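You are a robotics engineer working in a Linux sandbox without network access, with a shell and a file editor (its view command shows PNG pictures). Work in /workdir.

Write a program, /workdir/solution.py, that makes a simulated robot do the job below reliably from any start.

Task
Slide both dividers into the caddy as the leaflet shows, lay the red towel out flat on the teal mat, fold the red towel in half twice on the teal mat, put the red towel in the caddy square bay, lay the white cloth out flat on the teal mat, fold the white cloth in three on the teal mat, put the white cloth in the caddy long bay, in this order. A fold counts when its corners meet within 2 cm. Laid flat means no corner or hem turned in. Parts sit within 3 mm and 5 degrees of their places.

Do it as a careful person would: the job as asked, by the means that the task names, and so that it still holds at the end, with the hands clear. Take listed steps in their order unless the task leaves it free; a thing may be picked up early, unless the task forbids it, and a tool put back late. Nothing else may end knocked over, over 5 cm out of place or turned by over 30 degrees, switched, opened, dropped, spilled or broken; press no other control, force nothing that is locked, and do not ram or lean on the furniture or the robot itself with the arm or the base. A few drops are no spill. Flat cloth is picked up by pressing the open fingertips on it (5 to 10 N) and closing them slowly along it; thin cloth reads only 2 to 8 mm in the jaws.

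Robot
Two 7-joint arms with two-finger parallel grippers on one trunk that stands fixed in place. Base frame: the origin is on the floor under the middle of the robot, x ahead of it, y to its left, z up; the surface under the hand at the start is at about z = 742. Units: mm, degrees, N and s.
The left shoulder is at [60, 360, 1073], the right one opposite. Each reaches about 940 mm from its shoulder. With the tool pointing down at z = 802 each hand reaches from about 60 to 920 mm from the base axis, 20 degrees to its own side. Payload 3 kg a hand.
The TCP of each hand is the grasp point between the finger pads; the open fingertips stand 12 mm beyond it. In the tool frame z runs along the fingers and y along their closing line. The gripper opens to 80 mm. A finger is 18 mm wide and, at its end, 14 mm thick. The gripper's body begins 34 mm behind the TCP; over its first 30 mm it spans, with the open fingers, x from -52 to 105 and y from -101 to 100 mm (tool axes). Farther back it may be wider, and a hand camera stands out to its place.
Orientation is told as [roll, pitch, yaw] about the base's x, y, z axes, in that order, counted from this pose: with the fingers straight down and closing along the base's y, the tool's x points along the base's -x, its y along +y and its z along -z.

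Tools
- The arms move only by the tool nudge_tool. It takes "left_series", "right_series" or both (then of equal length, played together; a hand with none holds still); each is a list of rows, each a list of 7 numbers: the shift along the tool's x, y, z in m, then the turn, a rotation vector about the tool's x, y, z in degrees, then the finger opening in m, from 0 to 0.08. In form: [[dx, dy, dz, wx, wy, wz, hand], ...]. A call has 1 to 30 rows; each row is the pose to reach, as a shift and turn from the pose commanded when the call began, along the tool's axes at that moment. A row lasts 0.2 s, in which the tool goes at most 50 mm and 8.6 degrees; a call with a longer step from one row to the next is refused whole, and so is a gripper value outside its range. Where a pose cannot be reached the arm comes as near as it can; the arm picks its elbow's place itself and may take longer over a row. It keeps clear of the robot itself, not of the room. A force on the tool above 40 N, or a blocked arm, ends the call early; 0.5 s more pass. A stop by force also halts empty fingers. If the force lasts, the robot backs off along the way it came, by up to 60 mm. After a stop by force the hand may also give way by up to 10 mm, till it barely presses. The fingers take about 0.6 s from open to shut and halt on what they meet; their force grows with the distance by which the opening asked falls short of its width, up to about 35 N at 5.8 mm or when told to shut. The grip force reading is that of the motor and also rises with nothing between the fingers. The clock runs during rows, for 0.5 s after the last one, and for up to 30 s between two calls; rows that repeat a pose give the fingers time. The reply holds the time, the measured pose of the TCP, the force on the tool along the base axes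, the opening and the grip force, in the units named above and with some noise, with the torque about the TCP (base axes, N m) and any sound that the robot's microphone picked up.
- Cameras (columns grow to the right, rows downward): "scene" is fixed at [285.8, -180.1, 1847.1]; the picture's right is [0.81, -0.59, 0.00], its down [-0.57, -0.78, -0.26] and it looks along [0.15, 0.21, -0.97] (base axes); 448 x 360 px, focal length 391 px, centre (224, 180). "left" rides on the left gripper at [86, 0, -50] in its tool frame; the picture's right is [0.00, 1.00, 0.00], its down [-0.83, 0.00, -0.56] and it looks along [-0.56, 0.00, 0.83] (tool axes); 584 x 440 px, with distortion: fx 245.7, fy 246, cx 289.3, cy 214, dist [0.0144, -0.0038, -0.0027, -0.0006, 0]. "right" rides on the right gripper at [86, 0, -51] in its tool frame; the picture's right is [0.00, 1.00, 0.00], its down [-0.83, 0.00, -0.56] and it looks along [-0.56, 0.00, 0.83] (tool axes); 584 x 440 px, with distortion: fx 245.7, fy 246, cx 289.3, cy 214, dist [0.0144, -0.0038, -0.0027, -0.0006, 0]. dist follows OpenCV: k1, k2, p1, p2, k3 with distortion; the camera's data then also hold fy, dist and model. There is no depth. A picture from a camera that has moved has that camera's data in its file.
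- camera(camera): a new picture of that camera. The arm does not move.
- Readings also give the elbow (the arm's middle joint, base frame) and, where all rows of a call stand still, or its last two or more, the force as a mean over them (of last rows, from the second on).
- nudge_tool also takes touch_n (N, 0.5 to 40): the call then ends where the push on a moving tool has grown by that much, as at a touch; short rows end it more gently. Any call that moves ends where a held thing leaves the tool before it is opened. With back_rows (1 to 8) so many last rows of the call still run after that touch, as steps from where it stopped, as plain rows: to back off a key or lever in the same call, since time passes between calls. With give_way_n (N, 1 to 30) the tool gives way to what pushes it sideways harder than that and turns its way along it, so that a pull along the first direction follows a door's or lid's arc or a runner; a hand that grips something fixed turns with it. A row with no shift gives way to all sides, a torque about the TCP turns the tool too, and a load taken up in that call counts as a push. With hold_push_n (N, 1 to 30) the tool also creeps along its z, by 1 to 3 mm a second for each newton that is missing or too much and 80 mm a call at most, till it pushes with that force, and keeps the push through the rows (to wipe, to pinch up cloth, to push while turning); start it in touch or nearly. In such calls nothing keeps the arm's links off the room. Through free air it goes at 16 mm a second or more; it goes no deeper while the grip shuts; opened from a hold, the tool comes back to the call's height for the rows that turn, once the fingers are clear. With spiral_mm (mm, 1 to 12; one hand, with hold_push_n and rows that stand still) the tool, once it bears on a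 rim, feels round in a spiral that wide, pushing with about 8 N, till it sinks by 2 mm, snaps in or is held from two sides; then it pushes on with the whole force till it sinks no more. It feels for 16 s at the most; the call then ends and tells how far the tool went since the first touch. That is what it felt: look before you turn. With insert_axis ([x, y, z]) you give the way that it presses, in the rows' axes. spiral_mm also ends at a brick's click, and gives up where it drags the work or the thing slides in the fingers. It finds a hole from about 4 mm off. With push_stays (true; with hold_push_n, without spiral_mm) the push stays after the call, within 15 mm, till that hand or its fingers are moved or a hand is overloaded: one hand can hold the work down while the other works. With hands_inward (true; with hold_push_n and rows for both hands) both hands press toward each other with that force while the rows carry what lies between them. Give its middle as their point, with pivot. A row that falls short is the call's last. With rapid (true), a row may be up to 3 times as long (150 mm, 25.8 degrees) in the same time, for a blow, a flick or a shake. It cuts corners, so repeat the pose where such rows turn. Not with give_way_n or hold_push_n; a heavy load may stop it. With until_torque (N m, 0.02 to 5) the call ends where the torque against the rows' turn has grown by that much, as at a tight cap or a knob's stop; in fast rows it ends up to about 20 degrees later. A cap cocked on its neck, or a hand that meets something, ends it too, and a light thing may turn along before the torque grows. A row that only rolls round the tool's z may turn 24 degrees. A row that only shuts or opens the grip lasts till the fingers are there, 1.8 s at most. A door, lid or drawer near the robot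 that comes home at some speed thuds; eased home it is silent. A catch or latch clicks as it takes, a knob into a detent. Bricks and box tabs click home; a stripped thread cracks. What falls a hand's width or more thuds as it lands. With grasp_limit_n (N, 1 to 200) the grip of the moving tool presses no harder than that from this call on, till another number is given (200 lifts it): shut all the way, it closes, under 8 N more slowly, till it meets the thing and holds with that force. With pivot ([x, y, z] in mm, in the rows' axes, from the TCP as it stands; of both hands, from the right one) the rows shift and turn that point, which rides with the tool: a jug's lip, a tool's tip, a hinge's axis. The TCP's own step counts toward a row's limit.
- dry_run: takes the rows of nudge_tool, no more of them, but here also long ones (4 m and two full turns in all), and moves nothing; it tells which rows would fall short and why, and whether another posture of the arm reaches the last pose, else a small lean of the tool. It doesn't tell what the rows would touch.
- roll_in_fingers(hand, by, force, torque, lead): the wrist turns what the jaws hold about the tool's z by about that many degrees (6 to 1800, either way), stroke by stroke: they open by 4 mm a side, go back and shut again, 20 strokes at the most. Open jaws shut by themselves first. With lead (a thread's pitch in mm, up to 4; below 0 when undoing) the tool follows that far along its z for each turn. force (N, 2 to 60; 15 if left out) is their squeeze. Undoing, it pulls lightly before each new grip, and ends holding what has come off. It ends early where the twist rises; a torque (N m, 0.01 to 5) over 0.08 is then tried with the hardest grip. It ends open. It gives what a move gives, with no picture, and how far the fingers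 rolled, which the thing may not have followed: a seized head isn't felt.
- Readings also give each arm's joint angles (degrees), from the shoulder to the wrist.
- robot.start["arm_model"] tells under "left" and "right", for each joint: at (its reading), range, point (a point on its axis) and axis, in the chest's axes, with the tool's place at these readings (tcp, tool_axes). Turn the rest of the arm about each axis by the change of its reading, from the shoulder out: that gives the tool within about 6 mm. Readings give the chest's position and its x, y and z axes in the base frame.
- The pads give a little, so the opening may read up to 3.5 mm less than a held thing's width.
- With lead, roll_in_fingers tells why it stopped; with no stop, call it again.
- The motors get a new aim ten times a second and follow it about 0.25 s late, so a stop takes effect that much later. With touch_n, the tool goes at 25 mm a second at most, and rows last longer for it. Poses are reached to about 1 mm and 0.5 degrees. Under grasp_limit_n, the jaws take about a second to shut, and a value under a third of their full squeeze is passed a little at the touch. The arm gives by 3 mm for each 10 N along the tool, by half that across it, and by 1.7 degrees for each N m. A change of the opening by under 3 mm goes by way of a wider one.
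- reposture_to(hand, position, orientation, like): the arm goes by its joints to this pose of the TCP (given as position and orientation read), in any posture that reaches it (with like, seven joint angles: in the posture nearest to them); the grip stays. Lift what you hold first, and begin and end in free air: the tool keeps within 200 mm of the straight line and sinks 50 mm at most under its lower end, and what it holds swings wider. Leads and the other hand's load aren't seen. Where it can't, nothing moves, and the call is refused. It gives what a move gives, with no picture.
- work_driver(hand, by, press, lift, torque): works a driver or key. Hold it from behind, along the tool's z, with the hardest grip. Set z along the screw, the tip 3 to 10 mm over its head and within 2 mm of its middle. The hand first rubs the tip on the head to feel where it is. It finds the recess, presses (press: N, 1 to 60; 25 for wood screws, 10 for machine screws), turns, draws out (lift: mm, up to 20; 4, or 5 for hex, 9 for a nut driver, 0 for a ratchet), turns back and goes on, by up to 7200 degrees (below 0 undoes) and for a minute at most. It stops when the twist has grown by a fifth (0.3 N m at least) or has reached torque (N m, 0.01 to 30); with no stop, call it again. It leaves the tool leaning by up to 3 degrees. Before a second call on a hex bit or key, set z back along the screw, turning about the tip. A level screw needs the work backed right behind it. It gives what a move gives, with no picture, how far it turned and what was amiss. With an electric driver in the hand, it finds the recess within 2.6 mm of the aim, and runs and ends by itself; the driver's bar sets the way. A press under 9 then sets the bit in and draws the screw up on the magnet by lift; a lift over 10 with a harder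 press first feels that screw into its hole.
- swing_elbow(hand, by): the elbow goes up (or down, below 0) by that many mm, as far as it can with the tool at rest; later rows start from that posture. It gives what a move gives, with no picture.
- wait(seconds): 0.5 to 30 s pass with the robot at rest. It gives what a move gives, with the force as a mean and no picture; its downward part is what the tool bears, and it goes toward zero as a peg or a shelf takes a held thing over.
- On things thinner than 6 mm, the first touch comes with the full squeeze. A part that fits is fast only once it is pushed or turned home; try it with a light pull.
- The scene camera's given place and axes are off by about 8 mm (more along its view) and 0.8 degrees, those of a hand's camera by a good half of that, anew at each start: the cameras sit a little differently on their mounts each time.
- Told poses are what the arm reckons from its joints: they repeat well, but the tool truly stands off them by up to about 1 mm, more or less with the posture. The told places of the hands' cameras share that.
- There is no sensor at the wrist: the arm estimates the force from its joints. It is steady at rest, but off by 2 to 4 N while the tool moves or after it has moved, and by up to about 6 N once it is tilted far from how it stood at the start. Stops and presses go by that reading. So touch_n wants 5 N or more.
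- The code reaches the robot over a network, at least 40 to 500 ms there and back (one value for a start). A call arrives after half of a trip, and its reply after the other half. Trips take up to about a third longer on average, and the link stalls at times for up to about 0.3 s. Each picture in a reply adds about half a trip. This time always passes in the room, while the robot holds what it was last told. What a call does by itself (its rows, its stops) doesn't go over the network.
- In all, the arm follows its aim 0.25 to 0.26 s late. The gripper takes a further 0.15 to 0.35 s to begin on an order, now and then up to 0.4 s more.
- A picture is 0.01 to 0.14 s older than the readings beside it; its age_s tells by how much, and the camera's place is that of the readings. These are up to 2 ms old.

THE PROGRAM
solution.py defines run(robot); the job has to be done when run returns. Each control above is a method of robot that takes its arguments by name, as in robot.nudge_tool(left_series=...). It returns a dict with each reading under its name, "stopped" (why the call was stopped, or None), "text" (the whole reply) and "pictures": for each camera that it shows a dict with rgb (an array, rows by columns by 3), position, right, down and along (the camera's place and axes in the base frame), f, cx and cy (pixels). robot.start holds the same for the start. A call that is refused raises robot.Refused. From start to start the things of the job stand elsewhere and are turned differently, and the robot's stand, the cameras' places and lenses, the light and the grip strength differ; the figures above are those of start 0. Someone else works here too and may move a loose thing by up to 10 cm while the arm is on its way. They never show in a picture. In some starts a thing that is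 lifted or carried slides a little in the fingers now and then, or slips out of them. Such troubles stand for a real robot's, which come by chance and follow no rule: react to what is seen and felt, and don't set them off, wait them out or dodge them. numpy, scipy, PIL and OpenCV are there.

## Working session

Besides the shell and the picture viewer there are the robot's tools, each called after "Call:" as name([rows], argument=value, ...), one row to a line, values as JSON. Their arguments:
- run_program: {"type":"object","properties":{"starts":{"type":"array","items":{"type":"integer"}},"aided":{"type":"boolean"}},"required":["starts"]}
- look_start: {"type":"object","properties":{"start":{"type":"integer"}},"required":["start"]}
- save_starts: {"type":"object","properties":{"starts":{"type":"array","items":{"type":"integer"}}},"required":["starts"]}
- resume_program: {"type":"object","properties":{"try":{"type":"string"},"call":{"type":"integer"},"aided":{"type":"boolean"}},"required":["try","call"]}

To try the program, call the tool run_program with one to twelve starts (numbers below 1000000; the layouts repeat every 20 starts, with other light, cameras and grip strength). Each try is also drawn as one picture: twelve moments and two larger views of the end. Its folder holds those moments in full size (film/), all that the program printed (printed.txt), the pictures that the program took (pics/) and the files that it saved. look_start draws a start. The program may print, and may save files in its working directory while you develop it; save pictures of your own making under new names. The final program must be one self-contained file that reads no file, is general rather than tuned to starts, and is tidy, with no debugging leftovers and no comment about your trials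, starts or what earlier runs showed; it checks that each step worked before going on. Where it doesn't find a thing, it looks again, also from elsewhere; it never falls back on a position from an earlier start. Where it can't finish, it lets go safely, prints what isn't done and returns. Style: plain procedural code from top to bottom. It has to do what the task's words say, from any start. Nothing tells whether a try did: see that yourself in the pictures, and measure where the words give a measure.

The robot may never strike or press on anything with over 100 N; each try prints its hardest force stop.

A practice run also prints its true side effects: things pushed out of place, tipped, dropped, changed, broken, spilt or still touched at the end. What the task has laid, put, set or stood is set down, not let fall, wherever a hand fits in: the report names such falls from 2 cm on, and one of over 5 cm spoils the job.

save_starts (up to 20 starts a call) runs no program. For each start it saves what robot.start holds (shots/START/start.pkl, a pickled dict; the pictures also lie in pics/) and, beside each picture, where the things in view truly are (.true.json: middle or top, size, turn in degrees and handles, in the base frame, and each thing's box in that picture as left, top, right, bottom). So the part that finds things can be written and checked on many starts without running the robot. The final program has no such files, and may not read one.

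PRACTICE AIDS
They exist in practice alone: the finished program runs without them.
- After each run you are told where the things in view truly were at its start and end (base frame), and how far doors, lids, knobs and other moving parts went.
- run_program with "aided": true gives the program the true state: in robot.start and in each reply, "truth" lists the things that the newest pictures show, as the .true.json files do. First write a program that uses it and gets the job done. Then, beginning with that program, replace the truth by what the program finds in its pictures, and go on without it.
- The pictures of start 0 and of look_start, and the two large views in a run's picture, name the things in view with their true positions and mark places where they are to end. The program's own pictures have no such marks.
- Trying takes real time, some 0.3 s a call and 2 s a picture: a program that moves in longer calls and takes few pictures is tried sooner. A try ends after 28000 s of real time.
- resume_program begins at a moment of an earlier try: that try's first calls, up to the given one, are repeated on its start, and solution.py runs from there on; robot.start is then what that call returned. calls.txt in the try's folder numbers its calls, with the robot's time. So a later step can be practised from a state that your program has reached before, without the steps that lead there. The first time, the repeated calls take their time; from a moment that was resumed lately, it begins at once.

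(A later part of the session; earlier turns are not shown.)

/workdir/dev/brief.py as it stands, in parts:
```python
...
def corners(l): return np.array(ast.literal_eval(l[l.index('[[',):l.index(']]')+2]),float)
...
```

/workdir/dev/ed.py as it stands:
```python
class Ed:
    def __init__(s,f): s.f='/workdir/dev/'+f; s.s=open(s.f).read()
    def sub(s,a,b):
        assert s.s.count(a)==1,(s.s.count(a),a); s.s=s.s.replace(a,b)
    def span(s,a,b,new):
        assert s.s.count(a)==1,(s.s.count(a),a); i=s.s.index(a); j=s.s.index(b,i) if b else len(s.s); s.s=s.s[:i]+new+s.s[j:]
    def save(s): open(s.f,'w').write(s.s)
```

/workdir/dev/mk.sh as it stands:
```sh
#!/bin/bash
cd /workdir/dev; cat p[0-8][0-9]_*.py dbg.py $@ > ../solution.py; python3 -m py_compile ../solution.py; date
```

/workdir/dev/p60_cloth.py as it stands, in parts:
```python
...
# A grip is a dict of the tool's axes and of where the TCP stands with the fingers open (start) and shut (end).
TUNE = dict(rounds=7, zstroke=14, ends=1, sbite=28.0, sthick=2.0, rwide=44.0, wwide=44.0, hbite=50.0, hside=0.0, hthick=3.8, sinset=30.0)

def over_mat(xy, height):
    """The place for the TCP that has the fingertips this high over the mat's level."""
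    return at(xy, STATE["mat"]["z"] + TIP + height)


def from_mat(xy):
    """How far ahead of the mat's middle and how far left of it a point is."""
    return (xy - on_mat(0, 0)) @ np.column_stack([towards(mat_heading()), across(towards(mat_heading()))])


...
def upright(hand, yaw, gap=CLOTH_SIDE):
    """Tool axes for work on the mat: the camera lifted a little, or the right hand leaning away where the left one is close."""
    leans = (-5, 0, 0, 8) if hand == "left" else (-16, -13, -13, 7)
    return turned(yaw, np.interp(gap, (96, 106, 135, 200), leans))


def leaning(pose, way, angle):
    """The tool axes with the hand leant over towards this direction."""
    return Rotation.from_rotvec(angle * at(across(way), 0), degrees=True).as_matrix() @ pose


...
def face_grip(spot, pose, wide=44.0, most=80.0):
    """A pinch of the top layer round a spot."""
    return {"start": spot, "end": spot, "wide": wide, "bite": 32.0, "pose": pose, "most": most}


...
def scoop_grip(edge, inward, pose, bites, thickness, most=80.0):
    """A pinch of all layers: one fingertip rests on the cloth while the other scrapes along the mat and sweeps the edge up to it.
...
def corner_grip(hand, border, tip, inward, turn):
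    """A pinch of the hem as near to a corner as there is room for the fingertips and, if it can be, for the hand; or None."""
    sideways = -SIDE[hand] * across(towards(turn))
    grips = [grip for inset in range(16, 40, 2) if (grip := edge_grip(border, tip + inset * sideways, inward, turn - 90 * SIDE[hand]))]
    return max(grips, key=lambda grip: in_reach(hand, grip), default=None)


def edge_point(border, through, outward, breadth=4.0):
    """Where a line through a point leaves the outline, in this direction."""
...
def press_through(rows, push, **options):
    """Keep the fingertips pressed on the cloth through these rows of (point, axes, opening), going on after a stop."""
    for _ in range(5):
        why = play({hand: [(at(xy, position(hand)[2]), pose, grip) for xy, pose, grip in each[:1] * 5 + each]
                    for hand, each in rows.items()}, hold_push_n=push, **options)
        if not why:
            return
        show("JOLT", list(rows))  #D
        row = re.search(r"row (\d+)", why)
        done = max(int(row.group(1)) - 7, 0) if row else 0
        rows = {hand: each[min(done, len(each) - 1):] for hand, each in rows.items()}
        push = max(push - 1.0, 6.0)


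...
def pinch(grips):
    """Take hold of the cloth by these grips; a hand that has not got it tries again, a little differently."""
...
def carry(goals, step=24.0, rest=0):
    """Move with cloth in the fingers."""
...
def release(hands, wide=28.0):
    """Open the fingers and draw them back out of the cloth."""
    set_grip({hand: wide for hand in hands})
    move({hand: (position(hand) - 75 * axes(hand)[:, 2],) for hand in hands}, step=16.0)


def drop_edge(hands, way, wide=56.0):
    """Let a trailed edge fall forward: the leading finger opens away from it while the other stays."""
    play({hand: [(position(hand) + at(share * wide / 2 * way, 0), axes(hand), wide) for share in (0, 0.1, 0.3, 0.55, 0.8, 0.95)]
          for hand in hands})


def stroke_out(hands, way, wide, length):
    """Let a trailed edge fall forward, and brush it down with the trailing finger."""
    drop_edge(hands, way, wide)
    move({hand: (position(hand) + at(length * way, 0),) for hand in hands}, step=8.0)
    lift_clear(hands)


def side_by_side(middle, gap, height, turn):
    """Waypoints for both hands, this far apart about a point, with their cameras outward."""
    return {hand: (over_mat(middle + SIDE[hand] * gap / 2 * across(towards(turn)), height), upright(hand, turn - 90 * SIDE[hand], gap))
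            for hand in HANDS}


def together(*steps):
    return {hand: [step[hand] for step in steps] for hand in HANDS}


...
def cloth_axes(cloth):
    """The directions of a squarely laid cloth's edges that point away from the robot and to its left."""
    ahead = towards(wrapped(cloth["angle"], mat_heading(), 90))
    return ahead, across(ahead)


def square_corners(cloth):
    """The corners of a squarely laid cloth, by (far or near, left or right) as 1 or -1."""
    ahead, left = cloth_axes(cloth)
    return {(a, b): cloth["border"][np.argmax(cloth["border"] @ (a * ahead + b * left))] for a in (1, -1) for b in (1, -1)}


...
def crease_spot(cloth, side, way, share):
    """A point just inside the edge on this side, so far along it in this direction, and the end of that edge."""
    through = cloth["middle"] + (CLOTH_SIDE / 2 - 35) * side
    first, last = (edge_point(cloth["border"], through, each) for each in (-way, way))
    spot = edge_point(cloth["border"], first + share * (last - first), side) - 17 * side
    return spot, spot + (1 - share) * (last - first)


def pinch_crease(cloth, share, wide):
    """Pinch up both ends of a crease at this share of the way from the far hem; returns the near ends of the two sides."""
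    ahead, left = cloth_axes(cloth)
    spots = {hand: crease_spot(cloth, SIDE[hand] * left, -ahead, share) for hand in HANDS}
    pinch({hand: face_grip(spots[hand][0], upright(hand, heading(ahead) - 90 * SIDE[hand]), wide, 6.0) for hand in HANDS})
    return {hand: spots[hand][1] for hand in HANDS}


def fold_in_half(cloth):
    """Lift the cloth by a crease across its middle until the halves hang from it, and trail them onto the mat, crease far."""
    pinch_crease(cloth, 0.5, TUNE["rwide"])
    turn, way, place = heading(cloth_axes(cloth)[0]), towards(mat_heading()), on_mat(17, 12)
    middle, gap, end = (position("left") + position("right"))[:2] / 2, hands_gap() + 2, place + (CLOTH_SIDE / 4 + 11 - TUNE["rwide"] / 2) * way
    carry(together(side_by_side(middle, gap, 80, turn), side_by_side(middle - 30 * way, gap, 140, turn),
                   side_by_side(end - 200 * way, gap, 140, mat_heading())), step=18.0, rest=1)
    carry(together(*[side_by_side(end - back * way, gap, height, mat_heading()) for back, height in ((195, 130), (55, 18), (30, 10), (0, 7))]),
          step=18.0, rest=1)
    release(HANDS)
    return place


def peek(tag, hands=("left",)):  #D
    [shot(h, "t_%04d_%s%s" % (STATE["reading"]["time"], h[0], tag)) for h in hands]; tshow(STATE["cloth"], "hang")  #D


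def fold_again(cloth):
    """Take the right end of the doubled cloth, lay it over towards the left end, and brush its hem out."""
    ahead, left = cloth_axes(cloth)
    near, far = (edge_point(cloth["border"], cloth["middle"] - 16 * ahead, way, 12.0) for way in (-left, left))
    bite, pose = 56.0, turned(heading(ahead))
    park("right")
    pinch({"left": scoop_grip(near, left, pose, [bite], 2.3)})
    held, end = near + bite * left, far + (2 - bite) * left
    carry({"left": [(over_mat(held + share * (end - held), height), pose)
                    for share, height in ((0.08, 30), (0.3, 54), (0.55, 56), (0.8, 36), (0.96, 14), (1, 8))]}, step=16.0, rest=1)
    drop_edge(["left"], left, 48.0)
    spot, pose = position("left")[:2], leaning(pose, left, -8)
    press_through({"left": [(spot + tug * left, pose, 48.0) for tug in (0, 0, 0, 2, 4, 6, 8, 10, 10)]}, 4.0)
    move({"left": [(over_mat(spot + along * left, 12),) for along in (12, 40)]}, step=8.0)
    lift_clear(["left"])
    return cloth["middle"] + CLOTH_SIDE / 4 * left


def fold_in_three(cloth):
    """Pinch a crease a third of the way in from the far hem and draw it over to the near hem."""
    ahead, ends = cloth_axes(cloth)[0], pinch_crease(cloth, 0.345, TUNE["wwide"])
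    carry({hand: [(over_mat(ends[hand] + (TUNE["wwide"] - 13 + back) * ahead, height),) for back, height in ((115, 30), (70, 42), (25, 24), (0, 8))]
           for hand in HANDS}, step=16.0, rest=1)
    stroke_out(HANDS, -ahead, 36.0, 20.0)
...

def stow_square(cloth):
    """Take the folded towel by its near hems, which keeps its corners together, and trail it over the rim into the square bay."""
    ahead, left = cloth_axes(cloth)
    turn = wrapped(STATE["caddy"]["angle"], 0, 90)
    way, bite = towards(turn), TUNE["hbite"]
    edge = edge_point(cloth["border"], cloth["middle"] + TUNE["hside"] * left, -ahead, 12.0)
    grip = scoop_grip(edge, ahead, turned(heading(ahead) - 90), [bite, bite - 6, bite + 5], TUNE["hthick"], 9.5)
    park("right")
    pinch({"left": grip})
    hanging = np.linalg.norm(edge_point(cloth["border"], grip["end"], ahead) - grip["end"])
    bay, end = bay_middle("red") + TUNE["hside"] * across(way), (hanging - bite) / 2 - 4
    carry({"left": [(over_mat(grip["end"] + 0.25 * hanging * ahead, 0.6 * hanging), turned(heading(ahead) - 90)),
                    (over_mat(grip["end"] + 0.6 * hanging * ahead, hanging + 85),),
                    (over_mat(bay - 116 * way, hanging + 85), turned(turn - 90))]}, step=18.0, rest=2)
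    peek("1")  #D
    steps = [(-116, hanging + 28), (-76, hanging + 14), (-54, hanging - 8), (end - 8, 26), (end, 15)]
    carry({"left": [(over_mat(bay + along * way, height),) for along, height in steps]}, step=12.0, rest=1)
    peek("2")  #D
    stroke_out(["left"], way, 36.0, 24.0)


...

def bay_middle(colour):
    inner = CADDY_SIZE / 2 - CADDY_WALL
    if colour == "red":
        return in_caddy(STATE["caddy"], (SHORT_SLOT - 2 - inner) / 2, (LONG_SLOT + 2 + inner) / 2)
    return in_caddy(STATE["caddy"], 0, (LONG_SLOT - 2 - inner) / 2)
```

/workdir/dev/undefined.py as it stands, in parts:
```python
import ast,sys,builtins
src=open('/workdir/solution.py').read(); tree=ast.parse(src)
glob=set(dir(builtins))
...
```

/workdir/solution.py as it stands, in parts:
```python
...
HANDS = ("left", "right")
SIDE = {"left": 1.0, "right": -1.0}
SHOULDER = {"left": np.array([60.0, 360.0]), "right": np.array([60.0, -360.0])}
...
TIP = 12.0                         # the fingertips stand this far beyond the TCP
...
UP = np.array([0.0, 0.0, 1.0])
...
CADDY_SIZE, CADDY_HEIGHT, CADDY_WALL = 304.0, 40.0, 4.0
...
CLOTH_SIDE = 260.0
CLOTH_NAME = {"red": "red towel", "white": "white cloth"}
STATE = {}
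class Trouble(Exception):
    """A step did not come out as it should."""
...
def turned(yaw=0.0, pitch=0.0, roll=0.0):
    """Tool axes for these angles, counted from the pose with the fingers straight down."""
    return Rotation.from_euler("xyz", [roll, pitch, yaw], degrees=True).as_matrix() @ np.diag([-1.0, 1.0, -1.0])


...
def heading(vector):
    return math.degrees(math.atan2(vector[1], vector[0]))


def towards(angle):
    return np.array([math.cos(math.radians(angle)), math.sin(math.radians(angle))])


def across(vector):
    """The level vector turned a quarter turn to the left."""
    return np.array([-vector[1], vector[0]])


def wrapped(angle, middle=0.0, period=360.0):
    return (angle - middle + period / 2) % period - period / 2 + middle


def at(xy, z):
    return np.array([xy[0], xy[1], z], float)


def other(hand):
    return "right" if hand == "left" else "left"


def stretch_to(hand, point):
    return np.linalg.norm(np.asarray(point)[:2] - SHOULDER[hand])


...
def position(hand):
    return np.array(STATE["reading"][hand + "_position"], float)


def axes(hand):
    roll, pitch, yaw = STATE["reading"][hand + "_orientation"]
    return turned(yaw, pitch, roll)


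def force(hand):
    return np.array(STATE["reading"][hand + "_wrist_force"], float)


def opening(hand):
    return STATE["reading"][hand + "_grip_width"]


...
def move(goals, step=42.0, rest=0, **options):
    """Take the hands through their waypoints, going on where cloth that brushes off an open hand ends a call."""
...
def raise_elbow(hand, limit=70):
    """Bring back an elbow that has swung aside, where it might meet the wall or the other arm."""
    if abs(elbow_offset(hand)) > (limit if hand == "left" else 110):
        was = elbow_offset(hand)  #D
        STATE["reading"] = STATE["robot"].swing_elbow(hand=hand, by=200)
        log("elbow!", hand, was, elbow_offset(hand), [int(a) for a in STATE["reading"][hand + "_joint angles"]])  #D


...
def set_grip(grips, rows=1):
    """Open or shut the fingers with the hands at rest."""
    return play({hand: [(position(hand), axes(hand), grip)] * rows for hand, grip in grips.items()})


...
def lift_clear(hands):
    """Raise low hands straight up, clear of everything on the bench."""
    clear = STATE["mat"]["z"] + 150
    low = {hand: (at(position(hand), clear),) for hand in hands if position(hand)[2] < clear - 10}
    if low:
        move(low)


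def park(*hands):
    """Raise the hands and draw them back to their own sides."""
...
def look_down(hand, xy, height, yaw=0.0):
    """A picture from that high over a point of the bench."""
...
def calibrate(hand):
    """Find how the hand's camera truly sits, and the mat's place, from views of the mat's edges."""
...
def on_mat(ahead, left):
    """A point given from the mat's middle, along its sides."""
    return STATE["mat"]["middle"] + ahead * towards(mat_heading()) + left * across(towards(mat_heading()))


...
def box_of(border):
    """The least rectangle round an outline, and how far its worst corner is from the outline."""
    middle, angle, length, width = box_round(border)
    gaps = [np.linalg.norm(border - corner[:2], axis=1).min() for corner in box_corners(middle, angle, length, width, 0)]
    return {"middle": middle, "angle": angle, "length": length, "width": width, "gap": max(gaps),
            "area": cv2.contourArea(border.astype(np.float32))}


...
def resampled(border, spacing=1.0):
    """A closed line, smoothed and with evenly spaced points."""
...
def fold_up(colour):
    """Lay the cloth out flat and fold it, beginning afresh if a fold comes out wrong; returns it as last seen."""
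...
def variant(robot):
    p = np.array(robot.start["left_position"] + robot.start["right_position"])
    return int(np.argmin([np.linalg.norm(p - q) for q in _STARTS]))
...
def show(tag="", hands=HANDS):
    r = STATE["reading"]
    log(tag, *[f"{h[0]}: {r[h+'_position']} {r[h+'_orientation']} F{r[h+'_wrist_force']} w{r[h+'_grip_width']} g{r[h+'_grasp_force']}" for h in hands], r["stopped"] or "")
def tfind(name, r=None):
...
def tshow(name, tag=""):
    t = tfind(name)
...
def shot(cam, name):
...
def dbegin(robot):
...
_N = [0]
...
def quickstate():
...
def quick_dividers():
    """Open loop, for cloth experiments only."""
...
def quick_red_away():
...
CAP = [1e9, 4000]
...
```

```bash
cd /workdir/dev; cp p60_cloth.py old_p60_q.txt; cat > /tmp/e1.py <<'EOF'
exec(open('/workdir/dev/ed.py').read())
e=Ed('/workdir/dev/p60_cloth.py')
e.sub('TUNE = dict(rounds=7, zstroke=14, ends=1, sbite=28.0, sthick=2.0, rwide=44.0, wwide=44.0, hbite=50.0, hside=0.0, hthick=3.8, sinset=30.0)',
      'TUNE = dict(rounds=7, zdir=-1, trail=-1, sbite=54.0, sthick=2.0, wwide=56.0, hbite=50.0, hthick=3.8, hand2="left", fheight=30.0, fover=8.0, fstroke=0.0, spread=0)')
s=open('/workdir/dev/p60_cloth.py').read()
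e.save()
s=open('/workdir/dev/p60_cloth.py').read()
a=s.index('def pinch_crease'); b=s.index('def bay_middle')
new='''def fold_in_half(cloth):
    """Take the far hem by its corners, and lay it over onto the near hem."""
    (ahead, left), border, corners = cloth_axes(cloth), cloth["border"], square_corners(cloth)
    grips = {hand: corner_grip(hand, border, corners[1, SIDE[hand]], -ahead, heading(ahead)) for hand in HANDS}
    if not all(grips.values()):
        raise Trouble("its far corners cannot be taken")
    pinch(grips)
    paths = {}
    for hand, grip in grips.items():
        held, outward = grip["end"], SIDE[hand] * left
        end = edge_point(border, held - 10 * outward, -ahead, 10.0) + (grip["bite"] - TUNE["fover"]) * ahead
        end = edge_point(border, end, outward) - np.linalg.norm(edge_point(border, held, outward) - held) * outward
        log("fold", hand, held, end)  #D
        low = TUNE["fheight"]
        paths[hand] = [(over_mat(held + share * (end - held), height),)
                       for share, height in ((0.08, 34), (0.3, 68), (0.55, 72), (0.8, max(50, low)), (0.96, max(22, low)), (1, low))]
    carry(paths, step=16.0, rest=1)
    peek("f")  #D
    if TUNE["fstroke"]:
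        stroke_out(HANDS, -ahead, 48.0, TUNE["fstroke"])
    else:
        drop_edge(HANDS, -ahead)
        release(HANDS, 56.0)
    return cloth["middle"] - CLOTH_SIDE / 4 * ahead


def peek(tag, hands=("left",)):  #D
    [shot(h, "t_%04d_%s%s" % (STATE["reading"]["time"], h[0], tag)) for h in hands]; tshow(STATE["cloth"], "hang")  #D


def fold_again(cloth):
    """Take one end of the doubled cloth, lay it over onto the other end, and brush its hem out."""
    hand = TUNE["hand2"]
    ahead, left = cloth_axes(cloth)
    way, bite, pose = SIDE[hand] * left, 56.0, turned(heading(ahead))
    near, far = (edge_point(cloth["border"], cloth["middle"] - 16 * ahead, each, 12.0) for each in (-way, way))
    park(other(hand))
    pinch({hand: scoop_grip(near, way, pose, [bite], 2.3)})
    held, end = near + bite * way, far + (2 - bite) * way
    carry({hand: [(over_mat(held + share * (end - held), height), pose)
                  for share, height in ((0.08, 30), (0.3, 54), (0.55, 56), (0.8, 36), (0.96, 14), (1, 8))]}, step=16.0, rest=1)
    drop_edge([hand], way, 48.0)
    spot, pose = position(hand)[:2], leaning(pose, way, -8)
    press_through({hand: [(spot + tug * way, pose, 48.0) for tug in (0, 0, 0, 2, 4, 6, 8, 10, 10)]}, 4.0)
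    move({hand: [(over_mat(spot + along * way, 12),) for along in (12, 40)]}, step=8.0)
    lift_clear([hand])
    return cloth["middle"] + CLOTH_SIDE / 4 * way


def fold_in_three(cloth):
    """Pinch up a crease a third of the way in from one hem, and draw it over to the other hem."""
    ahead, left = cloth_axes(cloth)
    way, wide = TUNE["zdir"] * ahead, TUNE["wwide"]
    spots = {hand: crease_spot(cloth, SIDE[hand] * left, way, 0.34) for hand in HANDS}
    pinch({hand: face_grip(spots[hand][0], upright(hand, heading(ahead) - 90 * SIDE[hand]), wide) for hand in HANDS})
    carry({hand: [(over_mat(spots[hand][1] - (wide / 2 + 9 + back) * way, height),) for back, height in ((105, 30), (65, 42), (25, 24), (0, 8))]
           for hand in HANDS}, step=16.0, rest=1)
    stroke_out(HANDS, way, 36.0, wide / 2 - 2)
    return cloth["middle"] + CLOTH_SIDE / 3 * way


def square_poses(middle, height, turn):
    """Waypoints for both hands at the ends of the folded towel's far edge; near the right shoulder they lean ahead."""
    lean = np.interp(stretch_to("right", middle - 51 * across(towards(turn))), (300, 390), (22, 0))
    points = {}
    for hand, (place, pose) in side_by_side(middle, 102, height, turn).items():
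        pose = leaning(leaning(pose, across(towards(turn)), 11 * (TUNE["hand2"] == "right")), towards(turn), lean)
        points[hand] = (place - TIP * UP - TIP * pose[:, 2], pose)
    return points


def spread_out(hands, way, wide):
    """Let the loop of cloth in the fingers out again, with the leading finger drawing its edge along the floor."""
    set_grip({hand: 12.0 for hand in hands}, 2)
    press_through({hand: [(position(hand)[:2] + share * (wide - 12) / 2 * way, axes(hand), 12 + share * (wide - 12)) for share in [*np.linspace(0, 1, 9), 1, 1]]
                   for hand in hands}, 4.0)


def stow_square(cloth):
    """Take the folded towel by both ends of its closed far edge, and trail it over the near rim into the square bay."""
    (ahead, left), corners, bite = cloth_axes(cloth), square_corners(cloth), TUNE["hbite"]
    inside = (corners[1, 1] + corners[1, -1]) / 2 - 30 * ahead
    inside = (edge_point(cloth["border"], inside, left) + edge_point(cloth["border"], inside, -left)) / 2 - 2 * SIDE[TUNE["hand2"]] * left
    poses = square_poses(inside, 0, heading(ahead))
    pinch({hand: scoop_grip(edge_point(cloth["border"], inside + 51 * SIDE[hand] * left, ahead, 9.0), -ahead, poses[hand][1], [bite], TUNE["hthick"])
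           for hand in HANDS})
    held = sum(position(hand) + TIP * axes(hand)[:, 2] for hand in HANDS)[:2] / 2
    hanging = np.linalg.norm(edge_point(cloth["border"], held, -ahead) - held)
    turn = wrapped(STATE["caddy"]["angle"], 0, 90)
    way, bay, high = towards(turn), bay_middle("red"), hanging + CADDY_HEIGHT + 40
    carry(together(square_poses(held - 0.15 * hanging * ahead, 0.6 * hanging, heading(ahead)), square_poses(held, high, heading(ahead))), step=16.0)
    log("square", held, hanging); peek("1", HANDS)  #D
    carry(together(square_poses(bay - 60 * way + 130 * across(way), high, turn), square_poses(bay - 106 * way, high, turn)), step=18.0, rest=2)
    show("over")  #D
    steps = [(-106, hanging + 24), (-80, max(hanging - 5, 66)), (-52, 52), (-18, 26), ((hanging - bite) / 2, 16)]
    carry(together(*[square_poses(bay + along * way, height, turn) for along, height in steps]), step=12.0, rest=1)
    show("stow"); peek("2", HANDS)  #D
    if TUNE["spread"]:
        move(square_poses(bay + (hanging - bite) / 2 * way, 13, turn), step=4.0)
    drop_edge(HANDS, way, 52.0)
    lift_clear(HANDS)
    move({"left": (position("left") + at(120 * across(way), 0),)})


def strip_poses(middle, gap, height, turn, share):
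    """Waypoints for the hands at the two ends of the strip; by this share they lean apart, to pass one behind the other."""
    points = {}
    for hand, lean in (("left", 14), ("right", -12)):
        pose = leaning(turned(turn - 90 * SIDE[hand]), towards(turn), share * lean)
        points[hand] = (at(middle + gap / 2 * SIDE[hand] * across(towards(turn)), STATE["mat"]["z"] + height) - TIP * pose[:, 2], pose)
    return points


def lift_strip(cloth):
    """Take the folded cloth at both ends of its lower crease and lift it clear; returns the fingertips' gap and how far it hangs."""
    (ahead, left), corners, bite = cloth_axes(cloth), square_corners(cloth), TUNE["sbite"]
    way = TUNE["zdir"] * ahead
    edges = {hand: edge_point(cloth["border"], corners[-TUNE["zdir"], SIDE[hand]] - 25 * SIDE[hand] * left, -way, 9.0) for hand in HANDS}
    pinch({hand: scoop_grip(edges[hand], way, turned(heading(ahead) - 90 * SIDE[hand]), [bite], TUNE["sthick"]) for hand in HANDS})
    tips = {hand: (position(hand) + TIP * axes(hand)[:, 2])[:2] for hand in HANDS}
    held, gap = (tips["left"] + tips["right"]) / 2, np.linalg.norm(tips["left"] - tips["right"])
    hanging = np.linalg.norm(edge_point(cloth["border"], held, way) - held)
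    carry(together(strip_poses(held, gap, 50, heading(ahead), 0.0),
                   strip_poses(on_mat(-10, from_mat(held)[1]), gap, hanging + CADDY_HEIGHT + 55, heading(ahead), 0.0)), step=16.0)
    log("strip", gap, hanging); peek("1", HANDS)  #D
    return gap, hanging


def stow_strip(cloth):
    """Take the folded cloth by both ends and set it into the long bay, with the right elbow out of the left arm's way."""
    gap, hanging = lift_strip(cloth)
    turn = wrapped(STATE["caddy"]["angle"], 0, 180) + 90
    left, bay, high = towards(turn), bay_middle("white"), hanging + CADDY_HEIGHT + 55
    halfway = strip_poses(STATE["caddy"]["middle"] + 65 * left - 20 * towards(turn - 90), gap, high, turn - 55, 0.4)
    carry(halfway, step=18.0)
    STATE["reading"] = STATE["robot"].swing_elbow(hand="right", by=-60)
    nearly = strip_poses(bay + 50 * left, gap, high, turn - 30, 0.6)
    way = TUNE["trail"] * left
    end = TUNE["trail"] * (hanging - TUNE["sbite"]) / 2
    if TUNE["trail"] > 0:
        carry(together(nearly, strip_poses(bay, gap, high, turn - 10, 0.8), strip_poses(bay - 28 * left, gap, high, turn, 1.0)), step=18.0, rest=2)
        steps = ((-28, hanging + 20, 1.0), (end + 4, 26, 0.8), (end + 4, 21, 0.75))
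    else:
        carry(together(nearly, strip_poses(bay + 62 * left, gap, high, turn - 10, 0.8), strip_poses(bay + 62 * left, gap, hanging + 56, turn, 0.8)), step=18.0, rest=2)
        steps = ((42, 62, 0.8), (36, 44, 0.75), (end + 8, 22, 0.7), (end, 18, 0.7))
    carry(together(*[strip_poses(bay + along * left, gap, height, turn, share) for along, height, share in steps]), step=10.0, rest=1)
    show("stow"); peek("2", HANDS)  #D
    drop_edge(HANDS, way, 50.0)
    move({hand: (position(hand) + 80 * UP,) for hand in HANDS}, step=16.0)
    move({"left": [nearly["left"], halfway["left"]]})


'''
s=s[:a]+new+s[b:]
a=s.index('def spread_out'); b=s.index('def stow_square')
s=s[:a]+s[b:]
s=s.replace('''    if TUNE["spread"]:
        move(square_poses(bay + (hanging - bite) / 2 * way, 13, turn), step=4.0)
''','').replace(', spread=0)',')')
open('/workdir/dev/p60_cloth.py','w').write(s)
EOF
python3 /tmp/e1.py
cat > e37.py <<'EOF'
def run(robot):
    import traceback
    dbegin(robot); v=variant(robot)
    k=[0,1,2,3,4,5,6,8,9,10,13,16].index(v)
    quickstate(); CAP[0]=470; CAP[1]=1350
    if k<6:
        col='red'
        var=[dict(fheight=30.,fover=8.,hand2='left',hbite=50.),dict(fheight=8.,fover=2.,fstroke=30.,hand2='right',hbite=50.),
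             dict(fheight=18.,fover=6.,fstroke=24.,hand2='right',hbite=42.),dict(fheight=40.,fover=10.,hand2='right',hbite=56.,hthick=4.2),
             dict(fheight=12.,fover=4.,fstroke=36.,hand2='left',hbite=42.,hthick=4.2),dict(fheight=22.,fover=6.,hand2='left',hbite=56.)][k]
    else:
        col='white'
        var=[dict(zdir=1,sbite=54.,sthick=2.2,wwide=56.),dict(zdir=-1,sbite=54.,sthick=2.2,wwide=56.),dict(zdir=1,sbite=44.,sthick=2.0,wwide=62.),
             dict(zdir=-1,trail=1,sbite=54.,sthick=2.4,wwide=62.),dict(zdir=1,sbite=50.,sthick=2.4,wwide=52.),dict(zdir=-1,trail=1,sbite=48.,sthick=2.0,wwide=52.)][k-6]
    try:
        try: quick_dividers()
        except Trouble as t: log('DIV',t); set_grip({'left':40.0})
        if col=='white': quick_red_away()
        park('right'); calibrate('left')
        TUNE.update(var,rounds=4); log('VAR',col,var); STATE['cloth']=CLOTH_NAME[col]
        cloth=fold_up(col)
        (stow_square if col=='red' else stow_strip)(cloth)
        park('left'); look_down('right',bay_middle(col),340); log('CLOTH',_N[0],'END',bay_middle(col)); tshow(CLOTH_NAME[col]); tshow('caddy')
    except Exception as t:
        print('FAILED',t); log('FAILED',traceback.format_exc()[-500:] if not isinstance(t,(Trouble,TimeoutError)) else t); show()
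EOF
./mk.sh e37.py; python3 undefined.py
cat > mock.py <<'EOF'
# runs the folds and stows against a robot that only follows its rows
import os,sys,numpy as np
os.chdir('/tmp'); exec(open('/workdir/solution.py').read())
class Mock:
    class Refused(Exception): pass
    def __init__(s):
        s.p={'left':np.array([440.,390,1061]),'right':np.array([482.,-54,1009])}; s.R={h:turned() for h in HANDS}; s.g={h:80. for h in HANDS}; s.t=0; s.start=s.read()
    def read(s):
        r={'time':s.t,'stopped':None,'text':''}
        for h in HANDS:
            r.update({h+'_position':s.p[h].round(1).tolist(),h+'_orientation':Rotation.from_matrix(s.R[h]@turned().T).as_euler('xyz',degrees=True).round(2).tolist(),h+'_wrist_force':[0,0,0],
                      h+'_grip_width':max(s.g[h],2.5),h+'_grasp_force':0,h+'_joint angles':[0]*7,h+'_elbow':[*SHOULDER[h],1390]})
        return r
    def nudge_tool(s,**k):
        for h in HANDS:
            rows=k.get(h+'_series')
            if not rows: continue
            a=np.vstack([np.zeros(7),rows]); assert len(rows)<=30
            if not k.get('rapid'): assert np.linalg.norm(np.diff(a[:,:3],axis=0),axis=1).max()<.0501 and np.linalg.norm(np.diff(a[:,3:6],axis=0),axis=1).max()<8.7,(h,a)
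            assert 0<=a[:,6].min() and a[:,6].max()<=.08
            s.p[h]=s.p[h]+s.R[h]@a[-1,:3]*1000; s.R[h]=s.R[h]@Rotation.from_rotvec(a[-1,3:6],degrees=True).as_matrix(); s.g[h]=a[-1,6]*1000
            if 'hold_push_n' in k: s.p[h][2]=756
        s.t+=.2*len(rows)+.5
        if VERB: print('   ',*[f"{h[0]} {s.p[h].round().tolist()} {np.round(s.read()[h+'_orientation']).tolist()} {s.g[h]:.0f}" for h in HANDS if k.get(h+'_series')])
        return s.read()
    def reposture_to(s,hand,position,orientation,like=None):
        s.p[hand]=np.array(position); s.R[hand]=turned(*orientation[::-1]); return s.read()
    def swing_elbow(s,**k): return s.read()
def rect(x0,x1,y0,y1):
    b=resampled(np.vstack([np.linspace(a,b,200) for a,b in zip([(x0,y0),(x1,y0),(x1,y1),(x0,y1)],[(x1,y0),(x1,y1),(x0,y1),(x0,y0)])]))
    return dict(box_of(b),border=b)
VERB='-v' in sys.argv
def peek(*a): pass
def log(*a):
    if a[0] in('fold','square','strip'): print(*[np.round(x,1) if not isinstance(x,str) else x for x in a])
dbegin(Mock()); quickstate()
if __name__=='__main__':
  for h in HANDS:
    TUNE.update(hand2=h,fstroke=20*(h=='left')); print('==',h)
    print(fold_in_half(rect(377,637,-72,188))); print(fold_again(rect(377,510,-72,188))); stow_square(rect(377,510,*((55,188) if h=='left' else (-72,61))))
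  for z,t in((1,-1),(-1,-1),(-1,1)):
    TUNE.update(zdir=z,trail=t); print('==',z,t)
    print(fold_in_three(rect(377,637,-72,188))); stow_strip(rect(*((377,467) if z<0 else (547,637)),-72,188))
EOF
python3 mock.py -v 2>&1 | awk 'NR<75 || /==|fold|square|strip|Error|assert/' | cut -c1-150
```

```text
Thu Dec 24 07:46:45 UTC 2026
TUNE missing set() unused {'zstroke'}
== left
    l [507.0, 171.0, 844.0] [0.0, 8.0, -90.0] 44 r [507.0, -55.0, 844.0] [0.0, 7.0, 90.0] 44
    l [507.0, 171.0, 790.0] [0.0, 8.0, -90.0] 44 r [507.0, -55.0, 790.0] [0.0, 7.0, 90.0] 44
    l [507.0, 171.0, 761.0] [0.0, 8.0, -90.0] 44 r [507.0, -55.0, 761.0] [0.0, 7.0, 90.0] 44
    l [507.0, 171.0, 756.0] [0.0, 8.0, -90.0] 0 r [507.0, -55.0, 756.0] [0.0, 7.0, 90.0] 0
    l [507.0, 171.0, 756.0] [0.0, 8.0, -90.0] 0 r [507.0, -55.0, 756.0] [0.0, 7.0, 90.0] 0
    l [507.0, 171.0, 766.0] [0.0, 8.0, -90.0] 0 r [507.0, -55.0, 766.0] [0.0, 7.0, 90.0] 0
    l [396.0, 166.0, 894.0] [0.0, 8.0, -90.0] 0 r [396.0, -62.0, 894.0] [0.0, 7.0, 90.0] 0
    l [596.0, 166.0, 761.0] [0.0, 8.0, -90.0] 0 r [596.0, -62.0, 761.0] [0.0, 7.0, 90.0] 0
    l [596.0, 166.0, 761.0] [0.0, 8.0, -90.0] 28 r [596.0, -62.0, 761.0] [0.0, 7.0, 90.0] 28
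    l [596.0, 156.0, 835.0] [0.0, 8.0, -90.0] 28 r [596.0, -53.0, 835.0] [0.0, 7.0, 90.0] 28
[542.  52.]
    r [596.0, -53.0, 892.0] [0.0, 7.0, 90.0] 28
Traceback (most recent call last):
  File "/workdir/dev/mock.py", line 40, in <module>
    print(fold_in_half(rect(377,637,-72,188))); print(fold_again(rect(377,510,-72,188))); stow_square(rect(377,510,*((55,188) if h=='left' else (-72,6
                                                      ~~~~~~~~~~^^^^^^^^^^^^^^^^^^^^^^^
  File "<string>", line 1642, in fold_again
  File "<string>", line 1334, in pinch
  File "<string>", line 1284, in hover_over
  File "<string>", line 411, in lift_clear
  File "<string>", line 172, in move
  File "<string>", line 122, in play
  File "/workdir/dev/mock.py", line 23, in nudge_tool
    s.t+=.2*len(rows)+.5
            ~~~^^^^^^
TypeError: object of type 'NoneType' has no len()Traceback (most recent call last):
  File "/tmp/e1.py", line 2, in <module>
    e=Ed('/workdir/dev/p60_cloth.py')
  File "<string>", line 2, in __init__
FileNotFoundError: [Errno 2] No such file or directory: '/workdir/dev//workdir/dev/p60_cloth.py'
```

```bash
cd /workdir/dev; sed -i "s#e=Ed('/workdir/dev/p60_cloth.py')#e=Ed('p60_cloth.py')#" /tmp/e1.py; python3 /tmp/e1.py; ./mk.sh e37.py; python3 undefined.py; sed -i 's/s.t+=.2\*len(rows)+.5/s.t+=1/' mock.py; python3 mock.py -v 2>&1 | awk 'NR<52 || /==|fold|square|strip|Error|assert|File/' | cut -c1-150
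```

```text
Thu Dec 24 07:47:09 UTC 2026
TUNE missing set() unused set()
== left
    l [626.0, 172.0, 844.0] [-2.0, 0.0, -90.0] 47 r [626.0, -56.0, 844.0] [2.0, 0.0, 90.0] 47
    l [626.0, 172.0, 790.0] [-2.0, 0.0, -90.0] 47 r [626.0, -56.0, 790.0] [2.0, 0.0, 90.0] 47
    l [626.0, 172.0, 761.0] [-2.0, 0.0, -90.0] 47 r [626.0, -56.0, 761.0] [2.0, 0.0, 90.0] 47
    l [601.0, 172.0, 756.0] [-2.0, 0.0, -90.0] 0 r [601.0, -56.0, 756.0] [2.0, 0.0, 90.0] 0
    l [601.0, 172.0, 756.0] [-2.0, 0.0, -90.0] 0 r [601.0, -56.0, 756.0] [2.0, 0.0, 90.0] 0
    l [601.0, 172.0, 766.0] [-2.0, 0.0, -90.0] 0 r [601.0, -56.0, 766.0] [2.0, 0.0, 90.0] 0
fold left [601.  171.9] [403.  171.9]
fold right [601.  -55.7] [403.  -55.7]
    l [403.0, 172.0, 784.0] [-2.0, 0.0, -90.0] 0 r [403.0, -56.0, 784.0] [2.0, 0.0, 90.0] 0
    l [380.0, 172.0, 784.0] [-2.0, 0.0, -90.0] 48 r [380.0, -56.0, 784.0] [2.0, 0.0, 90.0] 48
    l [360.0, 172.0, 784.0] [-2.0, 0.0, -90.0] 48 r [360.0, -56.0, 784.0] [2.0, 0.0, 90.0] 48
    l [360.0, 172.0, 892.0] [-2.0, 0.0, -90.0] 48 r [360.0, -56.0, 892.0] [2.0, 0.0, 90.0] 48
[441.99993896  57.99997711]
    l [427.0, -50.0, 844.0] [2.0, 0.0, 0.0] 68
    l [427.0, -50.0, 790.0] [2.0, 0.0, 0.0] 68
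    l [427.0, -50.0, 761.0] [2.0, 0.0, 0.0] 68
    l [427.0, -16.0, 756.0] [6.0, 0.0, 0.0] 0
    l [427.0, -16.0, 756.0] [6.0, 0.0, 0.0] 0
    l [427.0, -16.0, 766.0] [6.0, 0.0, 0.0] 0
    l [427.0, 134.0, 762.0] [-0.0, 0.0, 0.0] 0
    l [427.0, 157.0, 762.0] [-0.0, 0.0, 0.0] 48
    l [427.0, 167.0, 756.0] [8.0, 0.0, 0.0] 48
    l [427.0, 197.0, 766.0] [8.0, 0.0, 0.0] 48
    l [427.0, 197.0, 892.0] [8.0, 0.0, 0.0] 48
[443.49993896 122.99997711]
    l [491.0, 225.0, 844.0] [-3.0, -2.0, -90.0] 62 r [491.0, 15.0, 844.0] [3.0, -14.0, 89.0] 62
    l [491.0, 170.0, 790.0] [-3.0, -2.0, -90.0] 62 r [491.0, 69.0, 790.0] [3.0, -14.0, 89.0] 62
    l [491.0, 170.0, 761.0] [-3.0, -2.0, -90.0] 62 r [491.0, 69.0, 761.0] [3.0, -14.0, 89.0] 62
    l [460.0, 170.0, 756.0] [-10.0, -2.0, -90.0] 0 r [460.0, 69.0, 756.0] [10.0, -14.0, 88.0] 0
    l [460.0, 170.0, 756.0] [-10.0, -2.0, -90.0] 0 r [460.0, 69.0, 756.0] [10.0, -14.0, 88.0] 0
    l [460.0, 170.0, 766.0] [-10.0, -2.0, -90.0] 0 r [460.0, 69.0, 766.0] [10.0, -14.0, 88.0] 0
    l [458.0, 172.0, 915.0] [0.0, -2.0, -90.0] 0 r [458.0, 67.0, 915.0] [-0.0, -14.0, 90.0] 0
square [458.  120.8] 81.0
    l [356.0, -181.0, 914.0] [-22.0, -2.0, -89.0] 0 r [356.0, -286.0, 914.0] [22.0, -13.0, 85.0] 0
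    l [473.0, -181.0, 770.0] [-0.0, -2.0, -90.0] 0 r [473.0, -286.0, 770.0] [-0.0, -14.0, 90.0] 0
    l [498.0, -181.0, 770.0] [-0.0, -2.0, -90.0] 52 r [498.0, -286.0, 770.0] [-0.0, -14.0, 90.0] 52
    l [498.0, -181.0, 892.0] [-0.0, -2.0, -90.0] 52 r [498.0, -286.0, 892.0] [-0.0, -14.0, 90.0] 52
    l [498.0, -61.0, 892.0] [-0.0, -2.0, -90.0] 52
== right
    l [626.0, 172.0, 844.0] [-2.0, 0.0, -90.0] 47 r [626.0, -56.0, 844.0] [2.0, 0.0, 90.0] 47
    l [626.0, 172.0, 790.0] [-2.0, 0.0, -90.0] 47 r [626.0, -56.0, 790.0] [2.0, 0.0, 90.0] 47
    l [626.0, 172.0, 761.0] [-2.0, 0.0, -90.0] 47 r [626.0, -56.0, 761.0] [2.0, 0.0, 90.0] 47
    l [601.0, 172.0, 756.0] [-2.0, 0.0, -90.0] 0 r [601.0, -56.0, 756.0] [2.0, 0.0, 90.0] 0
    l [601.0, 172.0, 756.0] [-2.0, 0.0, -90.0] 0 r [601.0, -56.0, 756.0] [2.0, 0.0, 90.0] 0
    l [601.0, 172.0, 766.0] [-2.0, 0.0, -90.0] 0 r [601.0, -56.0, 766.0] [2.0, 0.0, 90.0] 0
fold left [601.  171.9] [403.  171.9]
fold right [601.  -55.7] [403.  -55.7]
    l [403.0, 172.0, 784.0] [-2.0, 0.0, -90.0] 0 r [403.0, -56.0, 784.0] [2.0, 0.0, 90.0] 0
    l [376.0, 172.0, 784.0] [-2.0, 0.0, -90.0] 56 r [376.0, -56.0, 784.0] [2.0, 0.0, 90.0] 56
    l [376.0, 172.0, 784.0] [-2.0, 0.0, -90.0] 56 r [376.0, -56.0, 784.0] [2.0, 0.0, 90.0] 56
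square [458.   -4.5] 81.0
== 1 -1
strip 209.7 34.9
== -1 -1
strip 209.0 34.9
== -1 1
strip 209.0 34.9
```

```bash
cd /workdir/dev; sed -i 's/11 \* (TUNE\["hand2"\] == "right")/15 * (TUNE["hand2"] == "right")/' p60_cloth.py; ./mk.sh e37.py; python3 undefined.py; python3 mock.py | tail -3
```

```text
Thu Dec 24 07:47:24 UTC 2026
TUNE missing set() unused set()
== -1 1
[420.3332723   57.99997711]
strip 209.0 34.9
```

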